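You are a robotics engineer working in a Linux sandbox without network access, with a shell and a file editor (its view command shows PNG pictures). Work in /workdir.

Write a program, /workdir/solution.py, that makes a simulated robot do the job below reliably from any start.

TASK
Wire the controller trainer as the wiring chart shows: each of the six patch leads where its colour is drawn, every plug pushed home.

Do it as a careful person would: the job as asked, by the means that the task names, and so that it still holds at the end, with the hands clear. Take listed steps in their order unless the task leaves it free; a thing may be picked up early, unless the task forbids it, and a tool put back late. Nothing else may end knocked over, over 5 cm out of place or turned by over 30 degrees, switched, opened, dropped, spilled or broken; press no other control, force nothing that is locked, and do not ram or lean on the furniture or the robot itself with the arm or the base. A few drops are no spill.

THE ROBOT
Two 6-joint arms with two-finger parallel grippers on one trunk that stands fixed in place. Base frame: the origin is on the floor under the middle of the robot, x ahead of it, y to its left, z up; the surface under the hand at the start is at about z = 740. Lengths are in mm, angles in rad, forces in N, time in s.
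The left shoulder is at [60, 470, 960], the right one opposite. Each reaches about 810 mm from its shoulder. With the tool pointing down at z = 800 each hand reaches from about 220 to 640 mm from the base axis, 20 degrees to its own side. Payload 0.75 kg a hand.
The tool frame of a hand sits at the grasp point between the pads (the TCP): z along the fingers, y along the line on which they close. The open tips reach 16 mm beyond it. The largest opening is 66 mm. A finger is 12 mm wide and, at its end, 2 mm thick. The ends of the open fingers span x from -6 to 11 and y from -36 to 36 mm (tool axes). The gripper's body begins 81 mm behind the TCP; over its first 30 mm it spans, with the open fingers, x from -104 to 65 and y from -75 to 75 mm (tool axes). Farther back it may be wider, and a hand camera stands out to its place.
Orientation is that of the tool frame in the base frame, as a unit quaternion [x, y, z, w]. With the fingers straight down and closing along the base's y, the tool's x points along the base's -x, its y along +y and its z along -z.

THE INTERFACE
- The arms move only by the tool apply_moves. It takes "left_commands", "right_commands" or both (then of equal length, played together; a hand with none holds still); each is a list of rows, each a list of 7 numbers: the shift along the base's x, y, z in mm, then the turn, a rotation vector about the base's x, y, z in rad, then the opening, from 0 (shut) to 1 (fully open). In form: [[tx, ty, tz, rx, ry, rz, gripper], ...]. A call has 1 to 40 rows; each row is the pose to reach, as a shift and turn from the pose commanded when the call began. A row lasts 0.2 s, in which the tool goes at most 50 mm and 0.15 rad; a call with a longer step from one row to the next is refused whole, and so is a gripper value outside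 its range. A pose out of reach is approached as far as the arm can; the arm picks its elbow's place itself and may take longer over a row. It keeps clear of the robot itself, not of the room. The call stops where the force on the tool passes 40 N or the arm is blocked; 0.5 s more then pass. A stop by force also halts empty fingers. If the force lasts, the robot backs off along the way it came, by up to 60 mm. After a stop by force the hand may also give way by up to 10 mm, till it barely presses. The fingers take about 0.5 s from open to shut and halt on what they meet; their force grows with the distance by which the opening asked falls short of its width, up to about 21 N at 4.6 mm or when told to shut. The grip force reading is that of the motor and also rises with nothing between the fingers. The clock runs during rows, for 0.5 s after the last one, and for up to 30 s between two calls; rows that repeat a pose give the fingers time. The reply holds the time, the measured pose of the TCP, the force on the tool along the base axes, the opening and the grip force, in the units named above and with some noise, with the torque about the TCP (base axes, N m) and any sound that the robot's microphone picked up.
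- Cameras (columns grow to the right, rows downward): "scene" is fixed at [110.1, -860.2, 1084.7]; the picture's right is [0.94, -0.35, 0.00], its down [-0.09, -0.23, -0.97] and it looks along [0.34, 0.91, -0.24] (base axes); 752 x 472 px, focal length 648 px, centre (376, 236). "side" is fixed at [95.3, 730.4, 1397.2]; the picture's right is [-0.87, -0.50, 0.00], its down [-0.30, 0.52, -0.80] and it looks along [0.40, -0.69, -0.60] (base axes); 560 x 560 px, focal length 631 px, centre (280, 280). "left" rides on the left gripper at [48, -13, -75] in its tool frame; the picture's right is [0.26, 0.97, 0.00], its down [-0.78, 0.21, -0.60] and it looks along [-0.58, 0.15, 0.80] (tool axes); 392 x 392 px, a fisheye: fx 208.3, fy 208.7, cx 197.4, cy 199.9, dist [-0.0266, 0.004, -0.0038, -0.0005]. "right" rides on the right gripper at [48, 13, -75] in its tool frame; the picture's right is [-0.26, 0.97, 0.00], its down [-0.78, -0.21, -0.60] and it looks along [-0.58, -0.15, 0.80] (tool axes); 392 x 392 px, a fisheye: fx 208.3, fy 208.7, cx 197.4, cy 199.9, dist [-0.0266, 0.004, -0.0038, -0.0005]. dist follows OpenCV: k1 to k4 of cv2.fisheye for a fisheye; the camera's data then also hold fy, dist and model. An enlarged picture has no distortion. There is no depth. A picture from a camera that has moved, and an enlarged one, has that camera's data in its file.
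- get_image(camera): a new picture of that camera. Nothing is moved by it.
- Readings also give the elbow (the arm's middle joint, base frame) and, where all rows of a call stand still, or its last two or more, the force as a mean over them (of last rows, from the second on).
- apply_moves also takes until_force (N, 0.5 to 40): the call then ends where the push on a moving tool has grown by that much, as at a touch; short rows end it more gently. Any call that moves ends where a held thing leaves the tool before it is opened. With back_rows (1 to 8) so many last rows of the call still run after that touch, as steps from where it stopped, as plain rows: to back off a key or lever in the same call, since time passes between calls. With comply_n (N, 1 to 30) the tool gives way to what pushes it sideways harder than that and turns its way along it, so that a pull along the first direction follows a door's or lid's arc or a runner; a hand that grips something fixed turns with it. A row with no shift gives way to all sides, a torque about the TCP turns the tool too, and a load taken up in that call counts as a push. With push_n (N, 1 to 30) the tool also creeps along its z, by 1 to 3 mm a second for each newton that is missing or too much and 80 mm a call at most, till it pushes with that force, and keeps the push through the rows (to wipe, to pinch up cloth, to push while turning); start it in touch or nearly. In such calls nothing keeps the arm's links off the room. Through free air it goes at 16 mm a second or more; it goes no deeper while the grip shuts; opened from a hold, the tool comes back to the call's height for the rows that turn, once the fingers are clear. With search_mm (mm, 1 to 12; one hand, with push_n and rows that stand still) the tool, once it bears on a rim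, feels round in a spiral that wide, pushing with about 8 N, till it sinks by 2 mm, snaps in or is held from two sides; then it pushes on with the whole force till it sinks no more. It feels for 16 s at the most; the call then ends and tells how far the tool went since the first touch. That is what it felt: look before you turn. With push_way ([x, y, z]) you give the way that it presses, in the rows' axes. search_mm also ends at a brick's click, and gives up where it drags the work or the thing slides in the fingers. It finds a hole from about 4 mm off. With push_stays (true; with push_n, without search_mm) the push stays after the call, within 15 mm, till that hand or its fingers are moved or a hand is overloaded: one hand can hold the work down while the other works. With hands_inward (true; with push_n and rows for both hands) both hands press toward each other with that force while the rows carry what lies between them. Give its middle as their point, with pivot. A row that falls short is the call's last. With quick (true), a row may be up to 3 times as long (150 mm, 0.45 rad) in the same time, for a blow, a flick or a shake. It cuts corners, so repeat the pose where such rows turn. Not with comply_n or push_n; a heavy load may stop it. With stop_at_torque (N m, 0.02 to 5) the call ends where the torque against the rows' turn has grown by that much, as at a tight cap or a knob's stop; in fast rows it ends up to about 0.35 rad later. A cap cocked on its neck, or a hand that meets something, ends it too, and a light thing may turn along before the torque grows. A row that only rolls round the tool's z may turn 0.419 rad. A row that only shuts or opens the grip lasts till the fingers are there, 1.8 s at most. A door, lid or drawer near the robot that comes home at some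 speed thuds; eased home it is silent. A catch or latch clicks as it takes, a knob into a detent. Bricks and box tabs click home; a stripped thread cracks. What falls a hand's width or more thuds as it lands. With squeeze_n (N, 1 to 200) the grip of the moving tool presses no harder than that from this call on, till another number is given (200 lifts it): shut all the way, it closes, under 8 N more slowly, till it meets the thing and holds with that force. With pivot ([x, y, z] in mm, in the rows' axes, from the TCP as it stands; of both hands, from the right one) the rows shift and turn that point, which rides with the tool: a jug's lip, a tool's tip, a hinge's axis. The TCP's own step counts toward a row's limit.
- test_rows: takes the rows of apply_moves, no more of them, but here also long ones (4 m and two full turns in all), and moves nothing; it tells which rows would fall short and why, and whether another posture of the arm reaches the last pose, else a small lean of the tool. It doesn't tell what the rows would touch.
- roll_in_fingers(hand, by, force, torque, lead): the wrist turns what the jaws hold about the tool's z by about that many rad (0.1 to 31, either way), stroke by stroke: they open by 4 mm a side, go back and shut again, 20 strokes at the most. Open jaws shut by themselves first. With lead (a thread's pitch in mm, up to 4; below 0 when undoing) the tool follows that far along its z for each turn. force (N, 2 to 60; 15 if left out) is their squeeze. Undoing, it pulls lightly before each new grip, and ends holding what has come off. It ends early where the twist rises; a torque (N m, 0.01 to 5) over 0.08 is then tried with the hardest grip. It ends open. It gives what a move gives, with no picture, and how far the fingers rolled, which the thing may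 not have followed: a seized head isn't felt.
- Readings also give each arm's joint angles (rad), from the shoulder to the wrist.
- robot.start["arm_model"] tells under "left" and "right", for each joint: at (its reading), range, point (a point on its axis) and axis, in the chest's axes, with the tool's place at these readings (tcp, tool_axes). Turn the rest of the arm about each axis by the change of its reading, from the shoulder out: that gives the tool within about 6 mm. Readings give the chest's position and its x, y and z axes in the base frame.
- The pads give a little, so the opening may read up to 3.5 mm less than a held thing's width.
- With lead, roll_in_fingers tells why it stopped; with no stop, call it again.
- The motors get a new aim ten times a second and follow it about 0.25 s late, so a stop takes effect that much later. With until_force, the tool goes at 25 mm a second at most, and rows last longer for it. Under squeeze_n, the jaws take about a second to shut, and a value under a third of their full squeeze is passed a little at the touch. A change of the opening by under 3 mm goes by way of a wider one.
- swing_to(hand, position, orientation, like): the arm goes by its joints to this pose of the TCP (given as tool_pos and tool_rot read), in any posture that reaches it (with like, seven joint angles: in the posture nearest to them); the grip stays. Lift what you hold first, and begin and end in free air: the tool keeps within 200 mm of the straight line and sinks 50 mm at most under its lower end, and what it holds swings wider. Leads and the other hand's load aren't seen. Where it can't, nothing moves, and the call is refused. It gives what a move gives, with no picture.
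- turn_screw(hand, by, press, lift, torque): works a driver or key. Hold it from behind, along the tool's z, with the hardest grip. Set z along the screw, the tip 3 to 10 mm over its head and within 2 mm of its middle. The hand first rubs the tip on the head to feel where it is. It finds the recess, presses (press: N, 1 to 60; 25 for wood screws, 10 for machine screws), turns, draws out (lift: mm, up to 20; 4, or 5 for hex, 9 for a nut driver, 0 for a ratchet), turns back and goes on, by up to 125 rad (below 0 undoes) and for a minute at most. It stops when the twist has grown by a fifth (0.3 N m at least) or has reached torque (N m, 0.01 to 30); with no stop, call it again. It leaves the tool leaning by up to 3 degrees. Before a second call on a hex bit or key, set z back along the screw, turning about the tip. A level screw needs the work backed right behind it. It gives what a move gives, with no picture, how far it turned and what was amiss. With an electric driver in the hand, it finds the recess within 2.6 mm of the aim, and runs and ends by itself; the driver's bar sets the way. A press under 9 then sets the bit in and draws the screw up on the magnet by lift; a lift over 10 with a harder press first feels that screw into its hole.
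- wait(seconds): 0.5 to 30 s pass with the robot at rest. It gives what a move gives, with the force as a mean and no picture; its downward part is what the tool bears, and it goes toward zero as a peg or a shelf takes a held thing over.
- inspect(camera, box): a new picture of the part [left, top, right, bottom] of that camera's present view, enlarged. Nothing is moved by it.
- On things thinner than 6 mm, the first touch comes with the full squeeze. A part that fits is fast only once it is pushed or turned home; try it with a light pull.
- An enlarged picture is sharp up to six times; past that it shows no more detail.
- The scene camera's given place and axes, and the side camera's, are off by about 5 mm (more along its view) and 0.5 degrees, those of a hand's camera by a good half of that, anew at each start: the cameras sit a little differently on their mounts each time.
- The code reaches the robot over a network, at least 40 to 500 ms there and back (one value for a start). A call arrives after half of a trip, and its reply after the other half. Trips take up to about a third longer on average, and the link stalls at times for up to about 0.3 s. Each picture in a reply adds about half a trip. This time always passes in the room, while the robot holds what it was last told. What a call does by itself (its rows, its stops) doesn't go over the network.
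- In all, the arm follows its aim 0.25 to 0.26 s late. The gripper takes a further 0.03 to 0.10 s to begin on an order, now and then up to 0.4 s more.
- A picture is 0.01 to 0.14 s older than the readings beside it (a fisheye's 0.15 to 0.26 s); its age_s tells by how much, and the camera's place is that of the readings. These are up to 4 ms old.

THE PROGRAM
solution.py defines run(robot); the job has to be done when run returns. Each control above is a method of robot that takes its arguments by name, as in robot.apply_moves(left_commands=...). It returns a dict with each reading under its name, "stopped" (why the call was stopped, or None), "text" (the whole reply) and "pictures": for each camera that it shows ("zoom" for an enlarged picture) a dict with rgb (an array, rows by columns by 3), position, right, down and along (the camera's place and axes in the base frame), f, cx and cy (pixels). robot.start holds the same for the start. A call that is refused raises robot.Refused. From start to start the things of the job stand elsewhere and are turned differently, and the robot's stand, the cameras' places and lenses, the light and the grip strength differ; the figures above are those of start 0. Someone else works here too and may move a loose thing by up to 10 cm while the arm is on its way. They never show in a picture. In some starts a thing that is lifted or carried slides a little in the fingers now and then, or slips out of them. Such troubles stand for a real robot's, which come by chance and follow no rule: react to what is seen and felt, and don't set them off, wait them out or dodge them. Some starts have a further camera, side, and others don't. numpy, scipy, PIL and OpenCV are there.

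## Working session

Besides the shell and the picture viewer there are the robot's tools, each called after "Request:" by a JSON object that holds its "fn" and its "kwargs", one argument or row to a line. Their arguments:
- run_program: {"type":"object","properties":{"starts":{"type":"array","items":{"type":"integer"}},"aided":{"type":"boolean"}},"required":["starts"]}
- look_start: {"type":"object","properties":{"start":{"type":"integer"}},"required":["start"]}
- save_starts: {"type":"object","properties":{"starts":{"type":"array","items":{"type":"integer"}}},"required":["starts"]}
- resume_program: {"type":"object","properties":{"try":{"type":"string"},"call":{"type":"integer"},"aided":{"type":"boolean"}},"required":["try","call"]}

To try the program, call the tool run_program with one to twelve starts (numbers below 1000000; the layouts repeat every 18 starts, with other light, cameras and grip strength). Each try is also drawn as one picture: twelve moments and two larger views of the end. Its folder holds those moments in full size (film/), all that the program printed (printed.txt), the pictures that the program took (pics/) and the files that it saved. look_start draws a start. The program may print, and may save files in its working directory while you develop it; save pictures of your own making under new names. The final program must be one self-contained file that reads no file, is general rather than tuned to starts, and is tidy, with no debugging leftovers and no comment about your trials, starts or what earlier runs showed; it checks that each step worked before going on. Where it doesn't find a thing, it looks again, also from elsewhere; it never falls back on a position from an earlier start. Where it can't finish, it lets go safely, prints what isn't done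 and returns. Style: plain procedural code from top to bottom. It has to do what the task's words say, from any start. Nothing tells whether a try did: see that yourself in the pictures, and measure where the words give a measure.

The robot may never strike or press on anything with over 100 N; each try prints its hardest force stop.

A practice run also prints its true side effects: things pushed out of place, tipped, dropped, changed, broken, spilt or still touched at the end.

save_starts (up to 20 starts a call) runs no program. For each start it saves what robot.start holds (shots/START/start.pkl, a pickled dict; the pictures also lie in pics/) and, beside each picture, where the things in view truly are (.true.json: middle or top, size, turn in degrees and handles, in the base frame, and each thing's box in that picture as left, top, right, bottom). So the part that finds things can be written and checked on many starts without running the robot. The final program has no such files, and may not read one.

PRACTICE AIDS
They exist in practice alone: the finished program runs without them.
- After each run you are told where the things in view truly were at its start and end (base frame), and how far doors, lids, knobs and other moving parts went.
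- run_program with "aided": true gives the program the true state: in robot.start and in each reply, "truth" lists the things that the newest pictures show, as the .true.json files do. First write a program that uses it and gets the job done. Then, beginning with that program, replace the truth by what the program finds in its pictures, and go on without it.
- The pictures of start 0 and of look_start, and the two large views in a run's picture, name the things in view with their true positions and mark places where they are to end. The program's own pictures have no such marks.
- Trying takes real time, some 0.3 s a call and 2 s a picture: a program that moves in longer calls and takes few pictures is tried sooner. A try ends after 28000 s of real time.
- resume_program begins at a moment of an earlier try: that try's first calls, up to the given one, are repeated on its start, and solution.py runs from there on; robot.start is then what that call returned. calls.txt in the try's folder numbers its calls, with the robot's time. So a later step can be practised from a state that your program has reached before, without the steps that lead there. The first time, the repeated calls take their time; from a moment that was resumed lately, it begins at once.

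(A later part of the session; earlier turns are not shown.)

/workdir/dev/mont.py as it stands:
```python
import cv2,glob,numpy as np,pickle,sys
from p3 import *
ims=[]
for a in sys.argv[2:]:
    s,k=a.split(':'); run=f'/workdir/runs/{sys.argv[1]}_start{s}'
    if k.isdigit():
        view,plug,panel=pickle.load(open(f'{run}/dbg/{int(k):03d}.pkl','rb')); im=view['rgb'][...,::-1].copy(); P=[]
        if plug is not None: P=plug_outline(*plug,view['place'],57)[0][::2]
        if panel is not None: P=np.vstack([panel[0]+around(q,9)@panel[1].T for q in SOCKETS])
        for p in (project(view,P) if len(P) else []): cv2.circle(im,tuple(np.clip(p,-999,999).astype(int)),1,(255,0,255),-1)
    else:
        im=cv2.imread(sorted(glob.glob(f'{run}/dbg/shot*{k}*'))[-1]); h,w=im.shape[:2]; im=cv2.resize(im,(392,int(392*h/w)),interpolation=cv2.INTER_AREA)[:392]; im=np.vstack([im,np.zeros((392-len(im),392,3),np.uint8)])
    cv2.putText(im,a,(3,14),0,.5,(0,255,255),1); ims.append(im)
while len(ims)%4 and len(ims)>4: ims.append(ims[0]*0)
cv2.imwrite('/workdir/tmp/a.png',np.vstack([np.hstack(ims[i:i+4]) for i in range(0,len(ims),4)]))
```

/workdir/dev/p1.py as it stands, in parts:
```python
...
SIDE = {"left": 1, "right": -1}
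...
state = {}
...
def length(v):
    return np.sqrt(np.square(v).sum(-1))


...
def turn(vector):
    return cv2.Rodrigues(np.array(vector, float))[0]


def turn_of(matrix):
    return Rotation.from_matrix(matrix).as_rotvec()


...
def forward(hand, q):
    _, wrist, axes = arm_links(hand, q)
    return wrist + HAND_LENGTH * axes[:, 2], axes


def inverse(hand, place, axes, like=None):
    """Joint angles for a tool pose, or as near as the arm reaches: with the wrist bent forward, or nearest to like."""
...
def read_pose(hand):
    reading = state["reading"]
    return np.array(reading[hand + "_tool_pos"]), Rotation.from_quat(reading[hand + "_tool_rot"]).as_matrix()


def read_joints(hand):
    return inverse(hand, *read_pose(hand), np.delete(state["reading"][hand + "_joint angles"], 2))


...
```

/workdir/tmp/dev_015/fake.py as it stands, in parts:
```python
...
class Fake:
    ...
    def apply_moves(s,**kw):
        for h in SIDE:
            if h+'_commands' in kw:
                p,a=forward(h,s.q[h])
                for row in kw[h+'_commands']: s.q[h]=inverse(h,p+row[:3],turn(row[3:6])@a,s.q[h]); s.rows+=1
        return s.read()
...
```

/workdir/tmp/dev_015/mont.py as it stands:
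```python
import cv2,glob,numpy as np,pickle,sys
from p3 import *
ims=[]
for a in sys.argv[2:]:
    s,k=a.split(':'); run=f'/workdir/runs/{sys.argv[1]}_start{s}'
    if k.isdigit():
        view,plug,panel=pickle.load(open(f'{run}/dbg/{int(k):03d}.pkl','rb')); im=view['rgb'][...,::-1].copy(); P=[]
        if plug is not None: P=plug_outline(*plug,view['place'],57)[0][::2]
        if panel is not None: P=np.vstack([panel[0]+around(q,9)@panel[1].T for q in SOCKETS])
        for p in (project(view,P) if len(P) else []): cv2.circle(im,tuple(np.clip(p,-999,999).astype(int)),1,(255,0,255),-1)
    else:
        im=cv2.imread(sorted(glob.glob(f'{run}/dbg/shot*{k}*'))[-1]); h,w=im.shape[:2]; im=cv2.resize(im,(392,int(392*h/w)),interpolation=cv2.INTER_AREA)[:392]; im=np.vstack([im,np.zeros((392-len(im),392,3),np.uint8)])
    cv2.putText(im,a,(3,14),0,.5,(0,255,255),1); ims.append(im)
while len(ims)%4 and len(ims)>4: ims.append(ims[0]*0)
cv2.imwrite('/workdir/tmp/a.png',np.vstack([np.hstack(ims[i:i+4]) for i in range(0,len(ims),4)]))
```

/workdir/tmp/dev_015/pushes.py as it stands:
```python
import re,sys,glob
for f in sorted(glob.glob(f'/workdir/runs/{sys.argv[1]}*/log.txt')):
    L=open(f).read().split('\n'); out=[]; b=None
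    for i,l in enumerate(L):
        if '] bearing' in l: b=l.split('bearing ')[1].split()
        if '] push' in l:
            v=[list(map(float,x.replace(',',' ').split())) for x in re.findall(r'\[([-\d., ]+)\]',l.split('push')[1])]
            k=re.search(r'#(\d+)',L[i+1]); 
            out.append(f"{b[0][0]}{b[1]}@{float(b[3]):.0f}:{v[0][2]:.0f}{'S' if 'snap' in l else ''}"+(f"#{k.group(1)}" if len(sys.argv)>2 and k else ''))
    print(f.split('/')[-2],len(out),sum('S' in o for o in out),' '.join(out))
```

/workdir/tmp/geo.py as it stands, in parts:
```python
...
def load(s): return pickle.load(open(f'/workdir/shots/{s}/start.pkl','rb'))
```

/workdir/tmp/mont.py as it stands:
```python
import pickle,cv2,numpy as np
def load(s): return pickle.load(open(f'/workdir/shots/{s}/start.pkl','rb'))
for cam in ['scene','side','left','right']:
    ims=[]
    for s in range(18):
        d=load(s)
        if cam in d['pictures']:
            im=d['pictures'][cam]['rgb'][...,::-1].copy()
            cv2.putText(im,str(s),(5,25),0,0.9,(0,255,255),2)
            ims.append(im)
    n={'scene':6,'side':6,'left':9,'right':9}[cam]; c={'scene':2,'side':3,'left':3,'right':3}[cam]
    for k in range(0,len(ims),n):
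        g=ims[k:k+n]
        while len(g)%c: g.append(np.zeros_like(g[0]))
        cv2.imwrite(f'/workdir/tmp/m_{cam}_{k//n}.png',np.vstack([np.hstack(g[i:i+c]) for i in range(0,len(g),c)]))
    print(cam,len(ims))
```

```bash
cd /workdir/dev; cat > t2.py <<'E'
import sys; sys.argv=['x','016*']
from pushes import *
np.set_printoptions(precision=1,suppress=True,linewidth=200)
A=[]
for r in rows:
    v=r['p'][0][0]; c,s=np.cos(np.radians(r['bear'])),np.sin(np.radians(r['bear'])); R=np.array([[c,s],[-s,c]])
    if len(v)<11: continue
    tip=R@v[1:3]; went=R@v[8:10]; h=r['held']
    kind='S' if r['p'][0][1] else 'J' if -16<v[3]<-7 and abs(tip).max()<7 else 'M'
    A.append((kind,*tip,v[3],*went,v[10],*(R@v[5:7]),v[7],*h[:7]))
for k in 'SJM':
    a=np.array([x[1:] for x in A if x[0]==k]); print(k,len(a)); print(' mean',a.mean(0)); print(' sd  ',a.std(0))
a=np.array([x[1:] for x in A if x[0]=='S']); print(np.percentile(a[:,0],[0,10,25,50,75,90,100]),np.percentile(a[:,2],[0,10,25,50,75,90,100]))
E
python t2.py
```

```text
S 112
 mean [  1.   -0.6 -15.7  -0.7   0.  -10.7  -1.7   0.2   2.8   0.8   0.8  29.5  -0.2  30.6  54.7   0. ]
 sd   [1.6 1.5 1.3 1.4 1.4 3.6 1.6 2.3 1.6 0.1 0.1 1.9 0.8 3.2 4.2 1. ]
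J 25
 mean [  2.3  -0.5 -11.6  -0.3   0.   -9.9  -1.8  -1.    2.8   0.8   0.9  28.5  -0.3  31.8  52.4  -0. ]
 sd   [3.  1.5 1.8 2.4 1.8 1.7 2.2 3.8 1.7 0.1 0.1 1.8 0.7 2.4 3.4 1.2]
M 14
 mean [  4.   -0.4 -13.9   1.    1.3 -12.   -1.2   0.4   6.3   0.7   0.8  27.5  -0.5  32.1  52.3  -0.2]
 sd   [7.  6.4 9.7 7.4 4.5 9.2 2.5 3.5 3.  0.2 0.2 2.1 1.  3.2 4.2 1. ]
[-2.9 -0.9  0.   1.   1.9  3.2  7.1] [-18.9 -17.7 -16.3 -15.4 -14.8 -14.4 -12.6]
```

```bash
cd /workdir/dev; python mont.py 016 2:37 2:38 2:scene_miss3 2:side_miss3 2:scene_miss2 2:side_miss2 2:scene_miss10 2:side_miss10 3:scene_miss2 8:scene_miss1 11:scene_miss3 12:scene_miss1
```

```text
(no output)
```

View /workdir/tmp/a.png

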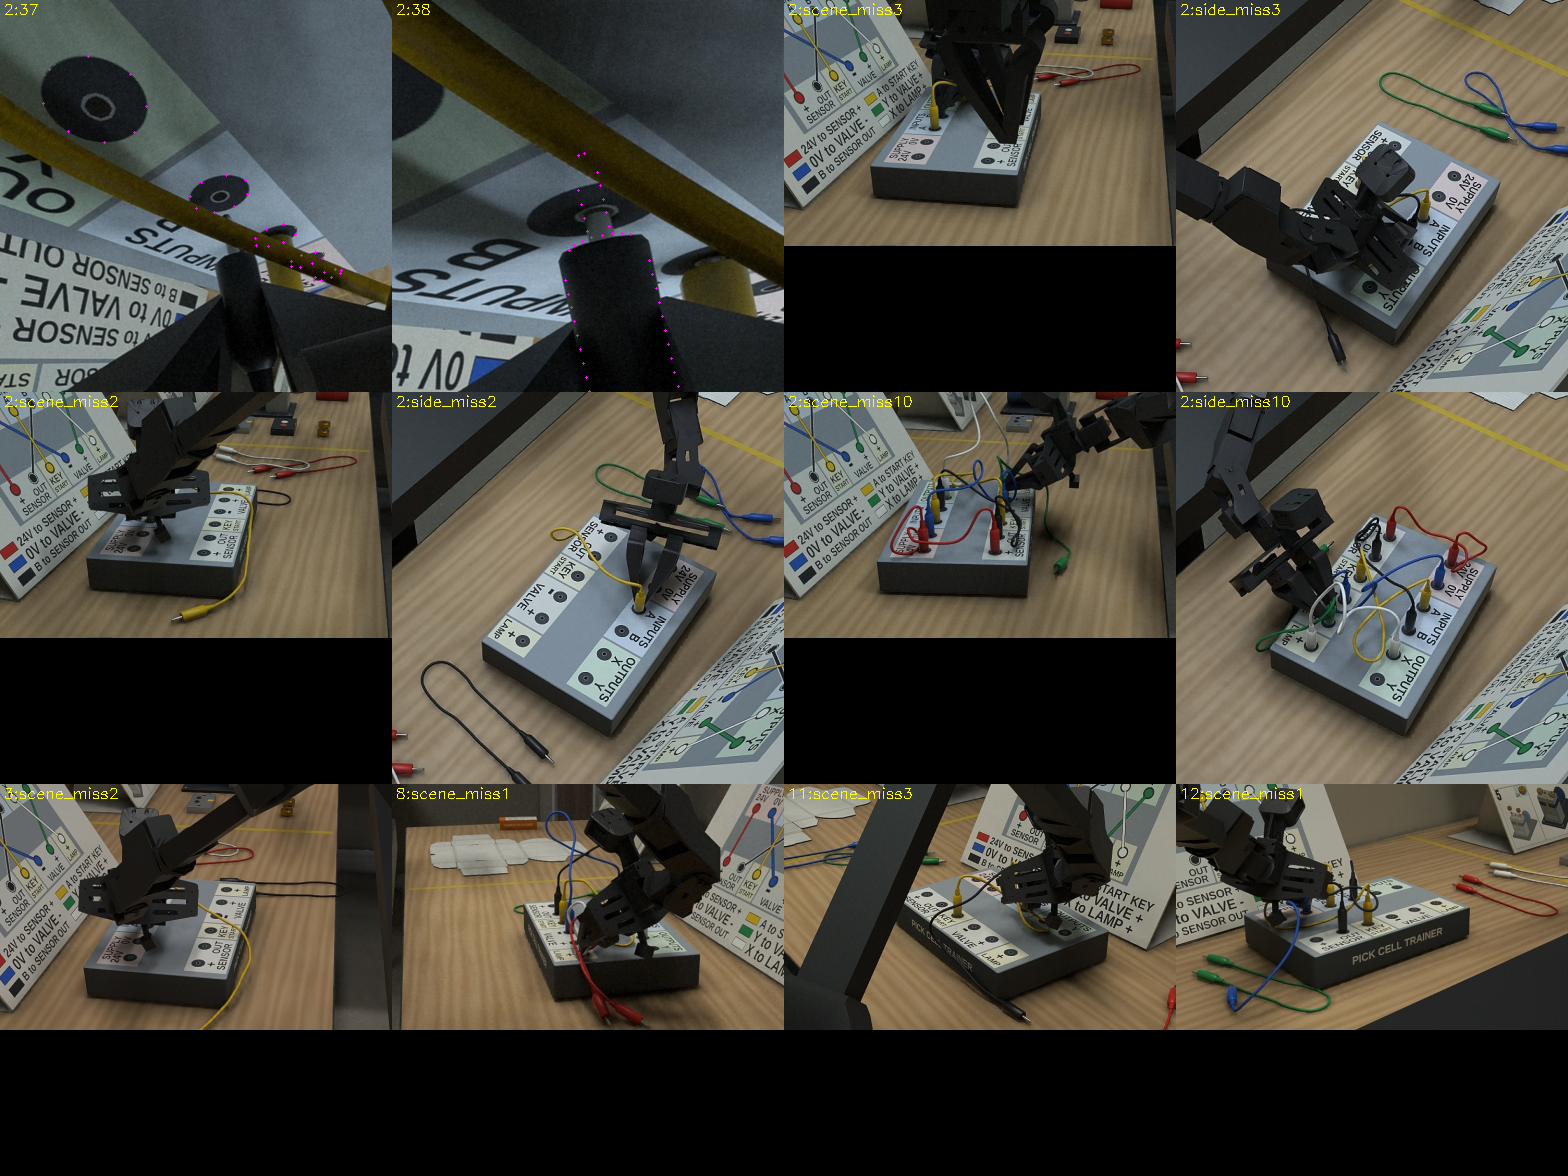

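```bash
cd /workdir/dev; cat calls.py; python - <<'E'
import pickle,numpy as np
np.set_printoptions(precision=1,suppress=True,linewidth=220)
for st,a,b,h in((2,184,194,'right'),(3,87,97,'left')):
    log=pickle.load(open(f'/workdir/runs/016_start{st}/calls.pkl','rb'))[1]
    for n in range(a,b+1):
        name,kw,r=log[n-1]
        if name=='inspect': continue
        rows=kw.get(h+'_commands')
        print(n,name,{k:v for k,v in kw.items() if 'commands' not in k},np.array(rows[-1]) if rows else '',r['time_s'],np.array(r[h+'_tool_pos']),np.array(r[h+'_ft_force']),np.array(r[h+'_wrist_torque'])*100,r[h+'_gripper_width'],r[h+'_finger_force'],[ (t['centre'],t.get('tilt')) for t in r.get('truth',[]) if 'plug' in t['name'] and t['centre'][2]>790 and t['name'][0] in 'by'][-1:])
    print(log[a][2]['text'])
E
```

```text
import sys,pickle,glob
from p1 import *
np.set_printoptions(precision=2,suppress=True,linewidth=220)
st,log=pickle.load(open(glob.glob(f'/workdir/runs/{sys.argv[1]}*')[0]+'/calls.pkl','rb'))
for i in range(int(sys.argv[2])-1,int(sys.argv[3])):
    name,kw,r=log[i]
    if 'left_tool_pos' not in r: continue
    h='left' if 'left_commands' in kw else 'right'; state['reading']=r; rows=np.array(kw.get(h+'_commands',[[0]*7]))
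    print(i+1,h[0],len(rows),rows[-1,:3].round(),read_pose(h)[0].round(),read_joints(h),np.round(r[h+'_ft_force']),r[h+'_gripper_width'],[x[:230] for x in r['text'].split('\n') if not x.startswith(('left_','right_','chest','time_s','left joints','right joints'))])
185 apply_moves {'push_n': 18, 'push_way': [0, 0, -1], 'search_mm': 4} [0. 0. 0. 0. 0. 0. 0.] 457.9 [526.4 -49.7 822. ] [-3.6 -4.1  1.3] [-19.  14.  -3.] 10.9 25.3 [([428.0, 0.0, 805.0], 0)]
186 apply_moves {'push_n': 24, 'push_way': [0, 0, -1]} [0. 0. 0. 0. 0. 0. 0.] 459.2 [527.6 -48.  821.4] [-12.7 -13.4  13.1] [-20.  22.   0.] 10.9 24.7 [([428.0, 0.0, 805.0], 0)]
190 apply_moves {} [0.  0.  0.  0.  0.  0.  0.3] 461.6 [526.3 -49.5 811.8] [-3.5 -2.2  2. ] [ 6. 10.  5.] 22.9 0.0 [([428.0, 0.0, 805.0], 0)]
191 apply_moves {} [0. 0. 0. 0. 0. 0. 0.] 462.9 [526.7 -49.  812. ] [-4.1 -5.2  5.5] [-10.  12.   7.] 11.2 24.6 [([428.0, 0.0, 805.0], 0)]
192 apply_moves {'push_n': 24, 'push_way': [0, 0, -1]} [0. 0. 0. 0. 0. 0. 0.] 464.3 [528.1 -46.5 810.7] [-16.7 -13.9  19.2] [-12.  13.  -4.] 11.2 24.6 [([428.0, 0.0, 805.0], 0)]
193 apply_moves {} [0.  0.  0.  0.  0.  0.  0.3] 465.6 [530.8 -45.4 810.1] [-3.4 -1.5 10.1] [11. 15. 10.] 23.1 0.2 [([428.0, 0.0, 805.0], 0)]
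194 apply_moves {} [-10.6 -31.6  34.1   0.   -0.   -0.    0.3] 468.2 [515.2 -80.9 815.7] [ 0.5  0.4 -0.6] [-10.  -3. -10.] 22.9 0.1 [([428.0, 0.0, 805.0], 0)]
time_s: 457.9
left_tool_pos: [329.1, 449.6, 1029.9]
left_tool_rot: [0.027, 1.0, -0.01, -0.011]
left_ft_force: [0.7, 0.4, -0.3]
left_mean force: [-0.08, -0.02, -0.04]
left_wrist_torque: [0.0, -0.01, -0.02]
left_gripper_width: 22.9
left_finger_force: 0.1
left_joint angles: [0.059, -0.274, 0.0, 1.962, 0.021, 1.475, 0.002]
left_elbow: [36.1, 471.0, 1264.9]
right_tool_pos: [526.4, -49.7, 822.0]
right_tool_rot: [-0.505, 0.726, 0.282, 0.372]
right_ft_force: [-3.6, -4.1, 1.3]
right_mean force: [-1.71, -2.52, 7.18]
right_wrist_torque: [-0.19, 0.14, -0.03]
right_gripper_width: 10.9
right_finger_force: 25.3
right_joint angles: [0.565, 0.812, 0.0, 1.438, 1.497, 0.555, -1.881]
right_elbow: [278.0, -330.9, 1122.8]
right joints allow a turn about the tool's z of: [4.887, -1.047]
the right tool went since the first touch: [-0.3, 1.3, -9.2]
chest position: [-0.2, -0.1, 960.0]
chest axes: [[1.0, 0.0, 0.0002], [0.0, 1.0, 0.0001], [-0.0002, -0.0001, 1.0]]
stopped in row 3 (right hand): it sank and bears again, or is held from two sides; the commanded pose is now the measured one
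87 apply_moves {} [ 0.2 -0.8 -1.  -0.  -0.   0.   0. ] 245.9 [513.1  63.  842.2] [ 1.7 -1.4  0.2] [ -1.   6. -10.] 11.0 25.7 [([510.0, 52.0, 824.0], 1)]
88 apply_moves {'push_n': 18, 'push_way': [0, 0, -1], 'search_mm': 4} [0. 0. 0. 0. 0. 0. 0.] 255.3 [512.5  61.6 826.3] [-2.5  1.7  2.9] [-1. -1.  8.] 11.0 25.1 [([509.0, 51.0, 810.0], 6)]
89 apply_moves {'push_n': 24, 'push_way': [0, 0, -1]} [0. 0. 0. 0. 0. 0. 0.] 256.5 [513.   60.6 825.8] [-13.1  10.7  12.9] [25. 31.  0.] 11.3 24.8 [([509.0, 50.0, 809.0], 8)]
93 apply_moves {} [0.  0.  0.  0.  0.  0.  0.3] 259.7 [513.1  60.7 825.8] [ 0.3  0.1 -0.2] [-1. -5.  4.] 23.2 0.1 [([509.0, 54.0, 810.0], 1)]
94 apply_moves {} [0. 0. 0. 0. 0. 0. 0.] 261.0 [513.1  60.7 825.8] [-1.8  1.   0.4] [-5. -1.  6.] 11.0 24.6 [([509.0, 54.0, 810.0], 2)]
95 apply_moves {'push_n': 24, 'push_way': [0, 0, -1]} [0. 0. 0. 0. 0. 0. 0.] 262.2 [513.4  59.  824.9] [-10.    6.9  11.1] [ 14.  25. -11.] 11.0 25.4 [([509.0, 53.0, 809.0], 2)]
96 apply_moves {} [0.  0.  0.  0.  0.  0.  0.3] 264.8 [513.4  59.  825. ] [-0.4 -0.4 -1.2] [-1. -1.  5.] 23.2 0.1 [([509.0, 53.0, 809.0], 1)]
97 apply_moves {} [-5.8 32.2 35.1 -0.  -0.  -0.   0.3] 267.2 [506.6  93.7 836.5] [ 0.1 -0.5 -1. ] [ 6. -2. 15.] 23.2 0.0 [([509.0, 53.0, 809.0], 1)]
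time_s: 255.3
left_tool_pos: [512.5, 61.6, 826.3]
left_tool_rot: [0.593, 0.659, -0.286, 0.364]
left_ft_force: [-2.5, 1.7, 2.9]
left_mean force: [-1.2, 1.79, 8.43]
left_wrist_torque: [-0.01, -0.01, 0.08]
left_gripper_width: 11.0
left_finger_force: 25.1
left_joint angles: [0.527, 0.796, 0.0, 1.447, 1.386, 0.691, -1.997]
left_elbow: [281.0, 341.2, 1127.0]
right_tool_pos: [336.8, -442.4, 1024.0]
right_tool_rot: [-0.002, 0.999, 0.036, 0.01]
right_ft_force: [1.3, -0.1, 1.1]
right_mean force: [0.74, 0.0, -0.25]
right_wrist_torque: [0.0, 0.11, -0.03]
right_gripper_width: 66.1
right_finger_force: 0.1
right_joint angles: [0.049, -0.274, 0.0, 1.984, 0.072, 1.408, 0.033]
right_elbow: [35.8, -470.9, 1265.0]
left joints allow a turn about the tool's z of: [1.047, -5.061]
the left tool went since the first touch: [-3.1, 0.2, -9.6]
chest position: [-0.4, 0.1, 960.1]
chest axes: [[1.0, 0.0, 0.0001], [0.0, 1.0, -0.0001], [-0.0001, 0.0001, 1.0]]
stopped in row 3 (left hand): it sank and bears again, or is held from two sides; the commanded pose is now the measured one
```

```bash
cd /workdir/dev; cat > k1.py <<'E'
import pickle,numpy as np,sys
from p1 import *
np.set_printoptions(precision=3,suppress=True,linewidth=220)
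def jac(hand,q):
    p,a=forward(hand,q); J=[]
    for d in np.eye(6)*1e-5:
        p2,a2=forward(hand,q+d); J.append(np.r_[(p2-p)/1000,turn_of(a2@a.T)]/1e-5)
    return np.array(J).T
for st in (0,2,3,5,8,9,14):
    start,log=pickle.load(open(f'/workdir/runs/016_start{st}/calls.pkl','rb'))
    cmd={h:None for h in SIDE}; D={h:[] for h in SIDE}
    for name,kw,r in log:
        if name!='apply_moves': continue
        state['reading']=r; h='left' if 'left_commands' in kw else 'right'; row=np.array(kw[h+'_commands'][-1])
        if r['stopped']: cmd[h]=read_pose(h)+(0,); continue
        if 'push_n' in kw or cmd[h] is None or cmd[h][2]>3: cmd[h]=None; continue
        cmd[h]=(cmd[h][0]+row[:3],turn(row[3:6])@cmd[h][1],cmd[h][2]+1)
        q=read_joints(h); qc=inverse(h,*cmd[h][:2],q); W=np.r_[r[h+'_ft_force'],r[h+'_wrist_torque']]
        D[h].append(np.r_[qc-q,-jac(h,q).T@W])
    for h in SIDE:
        d=np.array(D[h]); 
        if len(d)<5: continue
        print(st,h,len(d),'K',np.array([np.polyfit(d[:,i],d[:,6+i],1)[0] for i in range(6)]).round(0),'r',np.array([np.corrcoef(d[:,i],d[:,6+i])[0,1] for i in range(6)]).round(2),'sd',d[:,:6].std(0),d[:,6:].std(0).round(2))
E
python k1.py
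```

```text
0 left 32 K [12.  2. -1.  1.  4. -0.] r [ 0.24  0.05 -0.06  0.07  0.23 -0.08] sd [0.008 0.017 0.036 0.017 0.027 0.029] [0.37 0.58 0.72 0.15 0.53 0.03]
0 right 12 K [15. -3. -2.  1.  5.  0.] r [ 0.31 -0.16 -0.24  0.28  0.56  0.08] sd [0.006 0.028 0.059 0.02  0.039 0.03 ] [0.3  0.44 0.47 0.08 0.37 0.02]
2 left 16 K [-41.   2.  -3.   2.   6.   0.] r [-0.41  0.16 -0.37  0.26  0.49  0.03] sd [0.005 0.037 0.08  0.012 0.05  0.026] [0.47 0.35 0.75 0.09 0.65 0.02]
2 right 28 K [  2.   8. -13.  -0.  12.  -0.] r [ 0.19  0.24 -0.47 -0.05  0.55 -0.11] sd [0.022 0.015 0.029 0.019 0.027 0.032] [0.29 0.51 0.83 0.11 0.61 0.03]
3 left 40 K [ 47.  23. -15.   2.  16.   0.] r [ 0.56  0.49 -0.42  0.18  0.55  0.09] sd [0.007 0.013 0.025 0.013 0.022 0.024] [0.6  0.62 0.92 0.17 0.63 0.04]
3 right 16 K [ 18.  18. -14.  -0.  13.  -1.] r [ 0.51  0.72 -0.6  -0.01  0.62 -0.51] sd [0.009 0.016 0.037 0.018 0.031 0.025] [0.31 0.4  0.86 0.15 0.66 0.03]
5 left 16 K [19. 26.  3.  3.  5. -0.] r [ 0.36  0.32  0.14  0.33  0.26 -0.26] sd [0.009 0.015 0.038 0.022 0.032 0.027] [0.49 1.25 0.89 0.17 0.61 0.02]
5 right 28 K [ 9. -2.  1.  3.  2.  0.] r [ 0.13 -0.16  0.06  0.44  0.14  0.01] sd [0.005 0.024 0.048 0.017 0.033 0.029] [0.36 0.36 0.83 0.12 0.57 0.02]
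8 left 16 K [-0. -8. 13.  1. -5. -0.] r [-0.   -0.21  0.43  0.27 -0.21 -0.11] sd [0.008 0.016 0.032 0.028 0.029 0.042] [0.59 0.57 1.01 0.12 0.72 0.03]
8 right 20 K [13.  9.  5.  2. -3. -1.] r [ 0.19  0.24  0.16  0.16 -0.11 -0.46] sd [0.005 0.013 0.029 0.013 0.025 0.024] [0.35 0.45 0.83 0.18 0.62 0.03]
9 left 24 K [11.  2. -3.  1.  6. -0.] r [ 0.29  0.06 -0.07  0.12  0.22 -0.19] sd [0.008 0.011 0.024 0.017 0.022 0.031] [0.29 0.41 0.96 0.16 0.63 0.02]
9 right 36 K [12. -4.  1.  0.  3. -0.] r [ 0.26 -0.18  0.04  0.03  0.13 -0.02] sd [0.007 0.021 0.034 0.014 0.028 0.023] [0.33 0.44 0.86 0.12 0.58 0.02]
14 left 20 K [12. 23. -6.  2.  5. -0.] r [ 0.36  0.25 -0.2   0.32  0.21 -0.43] sd [0.011 0.011 0.022 0.02  0.023 0.03 ] [0.36 1.01 0.67 0.12 0.54 0.02]
14 right 37 K [52. 27. 12.  5. 12. -0.] r [ 0.44  0.46  0.19  0.19  0.32 -0.16] sd [0.008 0.011 0.017 0.014 0.014 0.022] [0.89 0.61 1.1  0.36 0.54 0.03]
```

```bash
cd /workdir/dev; cat > k1.py <<'E'
import pickle,numpy as np,sys
from p1 import *
np.set_printoptions(precision=3,suppress=True,linewidth=220)
def jac(hand,q):
    p,a=forward(hand,q); J=[]
    for d in np.eye(6)*1e-5:
        p2,a2=forward(hand,q+d); J.append(np.r_[(p2-p)/1000,turn_of(a2@a.T)]/1e-5)
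    return np.array(J).T
if __name__=='__main__':
  for st in (0,2,3,5,8,9,14):
    start,log=pickle.load(open(f'/workdir/runs/016_start{st}/calls.pkl','rb'))
    D={h:[] for h in SIDE}; prev=None
    for name,kw,r in log:
        if name!='apply_moves': continue
        h='left' if 'left_commands' in kw else 'right'; row=np.array(kw[h+'_commands'][-1])
        if prev and not r['stopped'] and 'push_n' not in kw and len(prev[1].get(h+'_commands',[]))!=40 and 'push_n' not in prev[1]:
            state['reading']=prev[2]; p,a=read_pose(h); state['reading']=r
            q=read_joints(h); qc=inverse(h,p+row[:3],turn(row[3:6])@a,q); W=np.r_[r[h+'_ft_force'],r[h+'_wrist_torque']]
            D[h].append(np.r_[qc-q,-jac(h,q).T@W])
        prev=name,kw,r
    for h in SIDE:
        d=np.array(D[h]); 
        if len(d)<5: continue
        print(st,h,len(d),'K',np.array([np.polyfit(d[:,i],d[:,6+i],1)[0] for i in range(6)]).round(0),'r',np.array([np.corrcoef(d[:,i],d[:,6+i])[0,1] for i in range(6)]).round(2),'sd',d[:,:6].std(0),d[:,6:].std(0).round(2))
E
python k1.py
```

```text
0 left 313 K [20.  5.  3.  2.  2. -0.] r [ 0.17  0.1   0.09  0.22  0.07 -0.22] sd [0.006 0.016 0.029 0.02  0.024 0.021] [0.7  0.73 0.87 0.19 0.58 0.03]
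0 right 223 K [13.  5.  1.  1.  2. -0.] r [ 0.15  0.17  0.04  0.12  0.07 -0.07] sd [0.007 0.017 0.032 0.031 0.027 0.034] [0.61 0.52 0.98 0.16 0.61 0.03]
2 left 204 K [ 4.  4. -2.  1.  4.  0.] r [ 0.07  0.16 -0.11  0.23  0.21  0.01] sd [0.006 0.023 0.042 0.027 0.03  0.031] [0.38 0.65 0.84 0.14 0.57 0.03]
2 right 251 K [14.  8. -4.  1.  4.  0.] r [ 0.19  0.21 -0.13  0.16  0.2   0.06] sd [0.007 0.017 0.032 0.028 0.026 0.034] [0.54 0.68 0.88 0.16 0.53 0.1 ]
3 left 275 K [46.  9. -3.  1.  7. -0.] r [ 0.29  0.2  -0.06  0.09  0.24 -0.03] sd [0.006 0.013 0.023 0.021 0.021 0.025] [0.93 0.58 0.95 0.19 0.61 0.04]
3 right 160 K [ 1.  0.  1. -0.  1. -0.] r [ 0.14  0.01  0.05 -0.03  0.1  -0.04] sd [0.051 0.037 0.043 0.366 0.078 0.209] [0.35 0.51 0.91 0.13 0.6  0.03]
5 left 134 K [19. 14. -3.  2.  5. -0.] r [ 0.24  0.3  -0.1   0.25  0.25 -0.11] sd [0.006 0.015 0.03  0.025 0.027 0.029] [0.49 0.7  1.01 0.17 0.6  0.02]
5 right 273 K [10.  4.  2.  1.  1. -0.] r [ 0.08  0.09  0.04  0.06  0.02 -0.07] sd [0.007 0.017 0.026 0.025 0.024 0.029] [0.77 0.79 0.97 0.25 0.6  0.04]
8 left 267 K [20.  8.  1.  1.  1. -0.] r [ 0.15  0.12  0.02  0.11  0.07 -0.05] sd [0.007 0.02  0.04  0.031 0.031 0.037] [0.88 1.23 0.98 0.18 0.62 0.04]
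8 right 256 K [ 6.  3.  2.  1.  1. -0.] r [ 0.08  0.05  0.05  0.1   0.04 -0.07] sd [0.006 0.012 0.021 0.02  0.019 0.025] [0.39 0.64 0.82 0.16 0.55 0.03]
9 left 327 K [ 9.  3.  7.  1. -3.  0.] r [ 0.12  0.09  0.21  0.11 -0.14  0.06] sd [0.01  0.022 0.031 0.03  0.034 0.075] [0.72 0.65 1.03 0.22 0.66 0.03]
9 right 248 K [ 8.  2.  5.  1. -2. -0.] r [ 0.16  0.05  0.15  0.17 -0.09 -0.16] sd [0.006 0.015 0.023 0.024 0.021 0.027] [0.34 0.66 0.84 0.13 0.58 0.02]
14 left 352 K [20. 20.  3.  2.  2. -0.] r [ 0.14  0.18  0.04  0.17  0.05 -0.06] sd [0.006 0.012 0.017 0.018 0.018 0.02 ] [0.91 1.35 1.19 0.24 0.52 0.04]
14 right 235 K [86. 37.  8.  3.  0. -0.] r [ 0.45  0.26  0.1   0.2   0.01 -0.14] sd [0.009 0.013 0.016 0.024 0.017 0.027] [1.72 1.89 1.33 0.42 0.56 0.04]
```

```bash
cd /workdir/dev; cat > k2.py <<'E'
from k1 import *
start,log=pickle.load(open(f'/workdir/runs/016_start3/calls.pkl','rb')); prev=None
for n,(name,kw,r) in enumerate(log[:100],1):
    if name!='apply_moves': continue
    h='left' if 'left_commands' in kw else 'right'; row=np.array(kw[h+'_commands'][-1])
    if n>62:
        state['reading']=prev[2]; p,a=read_pose(h); state['reading']=r; p1_,a1=read_pose(h)
        q=read_joints(h); qc=inverse(h,p+row[:3],turn(row[3:6])@a,q); W=np.r_[r[h+'_ft_force'],r[h+'_wrist_torque']]
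        print(n,h[0],len(kw[h+'_commands']),row[:3].round(1),(p+row[:3]-p1_).round(1),qc-q,(-jac(h,q).T@W).round(2))
    prev=name,kw,r
E
python k2.py
```

```text
65 l 2 [0. 0. 0.] [-0.4  0.3 -0.3] [-0.     0.     0.001 -0.     0.001 -0.01 ] [ 0.17 -0.09 -0.82  0.29 -0.51  0.03]
66 l 40 [ -39.9  -25.1 -140.1] [-2.1  2.5 -4. ] [-0.01  -0.004  0.029 -0.056 -0.041  0.056] [ 0.2   0.4   0.3   0.07 -0.17 -0.02]
67 l 5 [  3.   -2.3 -15.5] [ 4.  -2.6  8. ] [-0.001 -0.014 -0.01   0.011  0.008 -0.007] [-0.33  0.3   0.03 -0.01  0.02  0.01]
68 l 7 [ 14.   -0.6 -12. ] [ 0.8 -0.1  1.2] [-0.003 -0.004  0.001 -0.003 -0.004 -0.002] [ 0.14 -0.32 -0.41 -0.03 -0.17  0.02]
70 l 7 [ 11.5   0.2 -14.8] [ 0.2  0.8 -0.3] [ 0.001  0.002 -0.002  0.011  0.005 -0.007] [ 0.49 -0.01  0.42  0.11 -0.2   0.03]
72 l 8 [ 17.   -0.  -13.4] [-0.2 -0.3 -0.6] [ 0.002  0.002 -0.005  0.021  0.003 -0.017] [ 0.48  0.5  -0.14 -0.05 -0.28 -0.02]
73 l 7 [-0.1 -0.3 -9.5] [-0.8  0.2 -1.8] [-0.     0.003  0.004 -0.018 -0.003  0.013] [ 0.45  0.51 -0.01 -0.   -0.21  0.01]
74 l 2 [0. 0. 0.] [ 0.3 -0.3  0.3] [ 0.    -0.     0.    -0.006  0.001  0.008] [ 0.52 -0.39 -0.91 -0.14 -0.22  0.03]
75 l 8 [-0.8 -0.4 54.2] [-0.3  0.9  3.5] [-0.001 -0.012  0.005  0.005  0.001 -0.006] [ 0.04 -0.22  0.43  0.04  0.17 -0.03]
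77 r 15 [-65.2 -53.1  50.2] [-2.   0.6 -2.2] [ 0.018 -0.013  0.018 -0.022 -0.018  0.026] [ 0.1  -0.2   0.15  0.01  0.34 -0.  ]
78 l 38 [  78.4 -153.9  101. ] [-0.9  1.5  1.6] [-0.01  -0.007  0.03   0.075 -0.004 -0.092] [-0.9   0.12 -0.85  0.18 -0.69  0.07]
79 l 7 [ -0.6   1.6 -23.3] [ 0.9 -0.2  2.1] [-0.001 -0.002 -0.002  0.001 -0.     0.001] [-0.52 -0.11 -0.83  0.16 -0.45 -0.01]
82 l 7 [  0.6   0.1 -21.2] [-0.5  0.4 -0.3] [ 0.001 -0.002  0.001 -0.01  -0.001  0.01 ] [-0.05  0.35  0.21 -0.04 -0.09  0.03]
85 l 6 [ -0.3  -0.1 -15. ] [ 0.3 -1.   1.5] [ 0.002 -0.002  0.001  0.006 -0.004 -0.004] [ 0.05 -0.01 -0.59  0.25 -0.27  0.06]
87 l 5 [ 0.2 -0.8 -1. ] [-0.3  0.3 -1. ] [-0.001  0.002  0.001  0.002  0.001 -0.005] [-0.04  0.33  0.66 -0.16  0.13  0.01]
88 l 3 [0. 0. 0.] [ 0.6  1.4 15.9] [ 0.002 -0.031 -0.04  -0.171  0.024  0.193] [-0.17  1.34  0.09 -0.1  -0.43 -0.04]
89 l 3 [0. 0. 0.] [-0.5  1.   0.5] [ 0.001 -0.005 -0.003 -0.033 -0.002  0.036] [-0.52  5.07 -1.01  0.16 -2.33 -0.22]
93 l 2 [0. 0. 0.] [-0.1 -0.1  0. ] [ 0.001 -0.001  0.001 -0.002 -0.004 -0.007] [ 0.21 -0.04  0.04 -0.    0.12  0.02]
94 l 2 [0. 0. 0.] [0. 0. 0.] [ 0.    -0.     0.001  0.004 -0.001 -0.004] [-0.22 -0.   -0.45  0.06 -0.24 -0.03]
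95 l 3 [0. 0. 0.] [-0.3  1.7  0.9] [-0.003 -0.004  0.004 -0.006  0.003  0.014] [-1.09  4.72 -0.13 -0.05 -2.07 -0.12]
96 l 2 [0. 0. 0.] [ 0.   0.  -0.1] [ 0.    -0.    -0.    -0.002 -0.001 -0.007] [-0.3  -0.72 -0.44  0.09  0.01 -0.02]
97 l 9 [-5.8 32.2 35.1] [ 1.  -2.5 23.6] [ 0.001 -0.043  0.004 -0.005  0.009  0.03 ] [-0.04 -0.54 -0.24  0.01  0.2  -0.06]
```

```bash
cd /workdir/dev; cat > k3.py <<'E'
from k1 import *
S=[]
for st in (0,1,2,3,4,5,7,8,9,11,12,14):
    start,log=pickle.load(open(f'/workdir/runs/016_start{st}/calls.pkl','rb'))
    for n in range(1,len(log)):
        name,kw,r=log[n]
        if kw.get('push_n')==24 and 'search_mm' in log[n-1][1] and log[n-1][2]['stopped']:
            h='left' if 'left_commands' in kw else 'right'
            state['reading']=log[n-1][2]; p,a=read_pose(h); q0=read_joints(h); j0=np.delete(state['reading'][h+'_joint angles'],2); state['reading']=r; j1=np.delete(r[h+'_joint angles'],2)
            dq=(inverse(h,p-10*UP,a,q0)-q0); W=np.r_[r[h+'_ft_force'],r[h+'_wrist_torque']]
            S.append((dq,j1-j0,-jac(h,q0).T@W)); print(st,n+1,h[0],dq,j1-j0,S[-1][2].round(2))
dq,dm,tau=map(np.array,zip(*S))
def f(x): return np.r_[((np.exp(x[:6])*(x[6:,None]*dq-dm)-tau)/[.5,.7,.7,.2,.4,.05]).ravel(),(x[6:]-1.2)/.2]
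x=least_squares(f,np.r_[np.log([50,100,100,10,40,10]),np.ones(len(S))],loss='soft_l1').x
print(np.exp(x[:6]),x[6:],f(x)[:-len(S)].reshape(-1,6).std(0))
E
python k3.py
```

```text
0 545 r [ 0.     0.02  -0.006 -0.009 -0.007  0.016] [ 0.001  0.005  0.    -0.02  -0.001  0.021] [-0.08  3.54 -0.41  0.12 -2.62  0.19]
0 728 l [ 0.     0.02  -0.006 -0.006 -0.007  0.014] [ 0.002  0.005 -0.003 -0.016  0.     0.008] [ 0.33  4.9   0.07  0.43 -3.15  0.26]
0 914 r [ 0.     0.021 -0.002  0.021 -0.006 -0.028] [ 0.     0.007 -0.001  0.033 -0.005 -0.045] [-0.62  4.67  0.88 -0.38 -1.52 -0.  ]
1 641 l [ 0.     0.022 -0.005  0.007 -0.009 -0.017] [ 0.     0.005 -0.002  0.014 -0.001 -0.025] [-0.1   4.68 -0.39 -0.14 -2.72 -0.07]
1 706 l [ 0.     0.021 -0.003 -0.012 -0.006  0.02 ] [ 0.002  0.005 -0.002 -0.021  0.002  0.018] [ 0.51  4.34 -0.51  0.01 -2.48  0.19]
2 89 l [ 0.     0.022 -0.004  0.033 -0.002 -0.037] [ 0.     0.007  0.     0.044  0.    -0.045] [ 0.04  5.01 -0.87  0.09 -1.61 -0.12]
2 186 r [ 0.     0.022 -0.003  0.03  -0.001 -0.035] [ 0.     0.008  0.004  0.058  0.005 -0.06 ] [ 0.91  5.35 -0.97  0.19 -1.57 -0.12]
2 823 l [ 0.     0.02  -0.005 -0.008 -0.007  0.015] [ 0.002  0.007 -0.004 -0.011  0.002  0.003] [-0.07  3.85 -0.98  0.02 -3.36  0.28]
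2 869 r [ 0.     0.024 -0.006  0.014  0.001 -0.023] [ 0.     0.007 -0.002  0.023  0.009 -0.028] [ 0.35  5.3  -0.79  0.26 -2.52 -0.21]
3 89 l [ 0.     0.022 -0.003  0.022 -0.003 -0.029] [-0.002  0.007  0.     0.028  0.005 -0.031] [-0.51  5.07 -1.03  0.15 -2.34 -0.22]
4 141 l [ 0.     0.023 -0.005 -0.003 -0.01   0.015] [ 0.004  0.007  0.    -0.007  0.     0.011] [ 0.08  4.81 -0.72  0.27 -3.45  0.21]
4 542 l [ 0.     0.024 -0.002  0.004 -0.015 -0.017] [-0.004  0.003  0.     0.009  0.002 -0.009] [ 0.77  6.71 -0.89 -0.16 -4.44 -0.29]
4 719 r [ 0.     0.024 -0.008 -0.01  -0.003  0.019] [ 0.     0.011 -0.007 -0.022  0.001  0.031] [ 0.38  4.96  0.68  0.41 -2.12 -0.01]
5 261 r [ 0.     0.025 -0.005  0.025  0.001 -0.032] [ 0.     0.009 -0.003  0.039  0.007 -0.051] [-0.03  5.86  0.49 -0.13 -1.73 -0.02]
5 303 r [ 0.     0.021 -0.003 -0.009 -0.008  0.018] [ 0.     0.003 -0.002 -0.007  0.     0.011] [-0.23  5.47 -1.11 -0.12 -3.44  0.3 ]
7 493 r [ 0.     0.02  -0.005 -0.025 -0.009  0.028] [ 0.     0.004  0.001 -0.04  -0.008  0.037] [-0.16  4.81  0.26  0.22 -1.4   0.18]
7 665 l [ 0.     0.022 -0.003  0.007 -0.01  -0.018] [ 0.     0.003 -0.002  0.008  0.    -0.013] [-0.43  5.71 -1.29 -0.04 -3.98 -0.26]
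8 91 l [ 0.     0.022 -0.007 -0.031 -0.002  0.034] [ 0.     0.009 -0.003 -0.052  0.     0.056] [-0.06  4.22  1.08  0.21 -0.79  0.01]
8 207 l [ 0.     0.023 -0.007 -0.032  0.     0.035] [ 0.     0.007 -0.005 -0.046  0.     0.05 ] [ 0.64  4.69  1.17  0.23 -1.06  0.02]
8 494 l [ 0.     0.021 -0.003  0.026 -0.003 -0.031] [ 0.     0.007  0.     0.037  0.001 -0.044] [ 0.67  4.99 -0.62  0.05 -1.67 -0.19]
8 691 r [ 0.     0.022 -0.003  0.002 -0.012 -0.014] [-0.001  0.002  0.     0.005  0.    -0.007] [ 0.31  6.17 -0.27 -0.47 -3.83 -0.24]
8 793 r [ 0.     0.02  -0.005 -0.007 -0.007  0.015] [ 0.002  0.003  0.    -0.012  0.001  0.015] [ 0.35  4.16 -0.14  0.32 -2.72  0.17]
8 863 l [ 0.     0.021 -0.002  0.023 -0.005 -0.03 ] [ 0.     0.007  0.     0.031  0.    -0.038] [ 0.47  4.04 -0.51 -0.   -1.57 -0.23]
8 974 r [ 0.     0.022 -0.004  0.01  -0.008 -0.019] [-0.002  0.005  0.     0.014  0.    -0.03 ] [-0.3   5.65 -0.48  0.03 -3.01 -0.  ]
9 560 l [ 0.     0.022 -0.003  0.003 -0.013 -0.015] [-0.002  0.002  0.     0.005  0.    -0.007] [ 0.33  5.75 -0.51 -0.41 -3.82 -0.25]
11 175 r [ 0.     0.022 -0.003  0.019 -0.006 -0.026] [-0.002  0.007  0.     0.026  0.003 -0.029] [-0.1   4.66 -1.68  0.32 -2.65 -0.23]
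11 233 r [ 0.     0.023 -0.005 -0.013 -0.003  0.022] [ 0.     0.005 -0.001 -0.016  0.005  0.02 ] [-0.6   5.3  -0.41 -0.05 -2.53  0.18]
11 355 r [ 0.     0.022 -0.003  0.009 -0.009 -0.02 ] [ 0.     0.009  0.002  0.016  0.    -0.023] [ 0.14  4.   -0.49  0.   -2.37 -0.16]
12 111 r [ 0.     0.023 -0.006 -0.015 -0.003  0.023] [ 0.     0.006 -0.003 -0.028 -0.001  0.03 ] [ 1.15  4.82  0.26  0.26 -2.17  0.08]
12 356 l [ 0.     0.02  -0.005  0.031 -0.01  -0.033] [-0.002  0.004  0.002  0.055 -0.007 -0.056] [-0.48  4.4  -0.39 -0.09 -1.43 -0.11]
12 716 l [ 0.     0.02  -0.004  0.031 -0.006 -0.034] [-0.002  0.005  0.     0.047 -0.001 -0.056] [ 0.16  3.34 -0.49  0.06 -1.22 -0.03]
14 85 l [ 0.     0.022 -0.006 -0.031  0.001  0.035] [ 0.     0.009 -0.001 -0.053  0.007  0.054] [-0.36  4.89 -0.45 -0.1  -1.33  0.05]
[  0.    187.43   57.855  35.601 254.307  21.569] [1.495 1.443 1.567 1.384 1.324 1.371 1.853 1.258 1.564 1.409 1.347 1.259 1.518 1.576 1.416 1.532 1.453 1.571 1.413 1.629 1.291 1.349 1.486 1.525 1.247 1.508 1.338 1.362 1.429 1.635 1.56  1.624] [0.882 0.954 0.992 0.905 1.359 1.056]
```

```bash
cd /workdir/dev; cp /workdir/solution.py wrapper.py; cat > /workdir/solution.py <<'E'
import sys, pickle, os, glob; sys.path.insert(0,'/workdir/dev')
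from p6 import *
from k1 import jac
np.set_printoptions(precision=3,suppress=True,linewidth=220)
def run(robot):
    st=os.getcwd().split('_start')[1]
    f=sorted(glob.glob(f'/workdir/runs/016_start{st}/state_*.pkl'),key=lambda f:int(f.split('state_')[1][:-4]))[0]
    state.update(pickle.load(open(f,'rb'))); state['robot']=robot; state['reading']=robot.wait(seconds=.5)
    hand=min(SIDE,key=width); K=np.array([150,200,150,35,200,20.])
    q0=read_joints(hand); base=read_pose(hand); J=jac(hand,q0); j0=np.delete(state['reading'][hand+'_joint angles'],2)
    arm=base[1]@PAD/1000
    for F in (4,7,10,13,16,20,24,0):
        f=np.array([0,0,-F]); tau=J.T@np.r_[f,np.cross(arm,f)]
        lead=tau/K+FRICTION*np.sign(tau)
        q=read_joints(hand)
        sunk=(read_pose(hand)[0]-forward(hand,q0)[0])[2]
        aim=inverse(hand,forward(hand,q0)[0]+UP*sunk,forward(hand,q0)[1],q0)+lead
        p,a=forward(hand,aim); row=np.r_[p-base[0],turn_of(a@base[1].T),0]
        r=state['reading']=robot.apply_moves(**{hand+'_commands':[(row*t).tolist() for t in (.5,1,1)]}); base=p,a
        W=np.r_[r[hand+'_ft_force'],r[hand+'_wrist_torque']]
        print(F,'err',aim-read_joints(hand),'tau',(-J.T@W).round(2),W[:3],(read_pose(hand)[0]-forward(hand,q0)[0]).round(1),r.get('heard',''),r['stopped'] or '',[(t['centre'],t.get('tilt')) for t in r.get('truth',[]) if 'plug' in t['name'] and length(np.array(t['centre'])-read_pose(hand)[0])<30])
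E
python -c "import sys; sys.path.insert(0,'/workdir'); import solution"
```

```text
(no output)
```

Request:
{"fn": "resume_program", "kwargs": {
  "try": "016_start3",
  "call": 88,
  "aided": true
}}

```text
start 3: the program ran to its end; ended at 267 s after 9 calls; force stops 0; side effects: patch yellow b is still touched; picture: runs/017_start3/film.png
truly, at the start (base frame, mm): red patch lead middle [470.0, -289.0, 744.0]; red plug middle [558.0, -238.0, 746.0], turned -74.0 degrees; red plug middle [596.0, -267.0, 746.0], turned -76.0 degrees; blue patch lead middle [297.0, 342.0, 742.0]; blue plug middle [387.0, 395.0, 746.0], turned -72.0 degrees; blue plug middle [423.0, 361.0, 746.0], turned -72.0 degrees; black patch lead middle [302.0, -178.0, 742.0]; black plug middle [399.0, -144.0, 746.0], turned -83.0 degrees; black plug middle [428.0, -183.0, 746.0], turned -83.0 degrees; yellow patch lead middle [318.0, 214.0, 742.0]; yellow plug middle [416.0, 249.0, 746.0], turned -83.0 degrees; yellow plug middle [444.0, 210.0, 746.0], turned -83.0 degrees; green patch lead middle [416.0, 283.0, 742.0]; green plug middle [511.0, 325.0, 746.0], turned -78.0 degrees; green plug middle [543.0, 288.0, 746.0], turned -78.0 degrees; white patch lead middle [503.0, -335.0, 742.0]
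truly, at the end (base frame, mm): red patch lead middle [470.0, -289.0, 744.0]; red plug middle [558.0, -238.0, 746.0], turned -74.0 degrees; red plug middle [596.0, -267.0, 746.0], turned -76.0 degrees; blue patch lead middle [297.0, 342.0, 742.0]; blue plug middle [387.0, 395.0, 746.0], turned -72.0 degrees; blue plug middle [423.0, 361.0, 746.0], turned -72.0 degrees; black patch lead middle [302.0, -178.0, 742.0]; black plug middle [399.0, -144.0, 746.0], turned -83.0 degrees; black plug middle [428.0, -183.0, 746.0], turned -83.0 degrees; yellow patch lead middle [405.0, 104.0, 793.0]; yellow plug middle [421.0, 248.0, 746.0], turned -35.0 degrees; yellow plug middle [508.0, 54.0, 805.0], turned 10.0 degrees; green patch lead middle [416.0, 283.0, 742.0]; green plug middle [511.0, 325.0, 746.0], turned -78.0 degrees; green plug middle [543.0, 288.0, 746.0], turned -78.0 degrees; white patch lead middle [503.0, -335.0, 742.0]
4 err [ 0.001  0.028  0.011 -0.019 -0.001  0.009] tau [ 0.9   6.95  4.89 -1.4  -0.13  0.03] [ 3.8 -1.3 10.6] [-0.2  0.  -0.1]   [([509.0, 51.0, 810.0], 6)]
7 err [ 0.001  0.038  0.014 -0.036 -0.001  0.015] tau [ 1.11  9.17  7.84 -2.2   0.44  0.12] [ 9.4 -5.9 12.4] [-0.7  0.1 -0.3]   [([508.0, 51.0, 809.0], 6)]
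10 err [ 0.001  0.05   0.02  -0.032 -0.002  0.01 ] tau [ 0.48 11.18  8.79 -2.56  0.    0.13] [ 7.9 -6.1 15.8] [-1.3  0.7 -0.4]   [([508.0, 51.0, 809.0], 6)]
13 err [ 0.003  0.059  0.02  -0.04   0.002  0.018] tau [ 1.29  9.57  8.41 -2.42  0.58  0.12] [10.5 -6.6 12.6] [-1.6  2.9 -2.9]   [([507.0, 53.0, 807.0], 4)]
16 err [ 0.003  0.074  0.021 -0.047  0.004  0.026] tau [ 0.86 12.33 10.55 -2.96  0.56  0.16] [12.  -9.  16.7] [-2.1  3.7 -4.5] snap  [([507.0, 54.0, 805.0], 5)]
20 err [ 0.005  0.088  0.026 -0.064  0.002  0.025] tau [ 1.07 18.   13.95 -4.07  0.17  0.09] [12.5 -9.3 25.9] [-2.1  4.6 -5.4]   [([507.0, 54.0, 805.0], 5)]
24 err [ 0.005  0.102  0.034 -0.075 -0.     0.024] tau [ 1.83 21.46 16.96 -4.81  0.5   0.14] [ 16.7 -11.3  30.7] [-2.1  5.1 -5.7]   [([507.0, 55.0, 805.0], 6)]
0 err [ 0.004  0.012 -0.019  0.003  0.006  0.003] tau [ 0.39 -0.72 -2.93  0.83 -0.81 -0.11] [-7.9  7.8  1.6] [-1.2  4.5 -5.5]   [([508.0, 54.0, 805.0], 4)]
```

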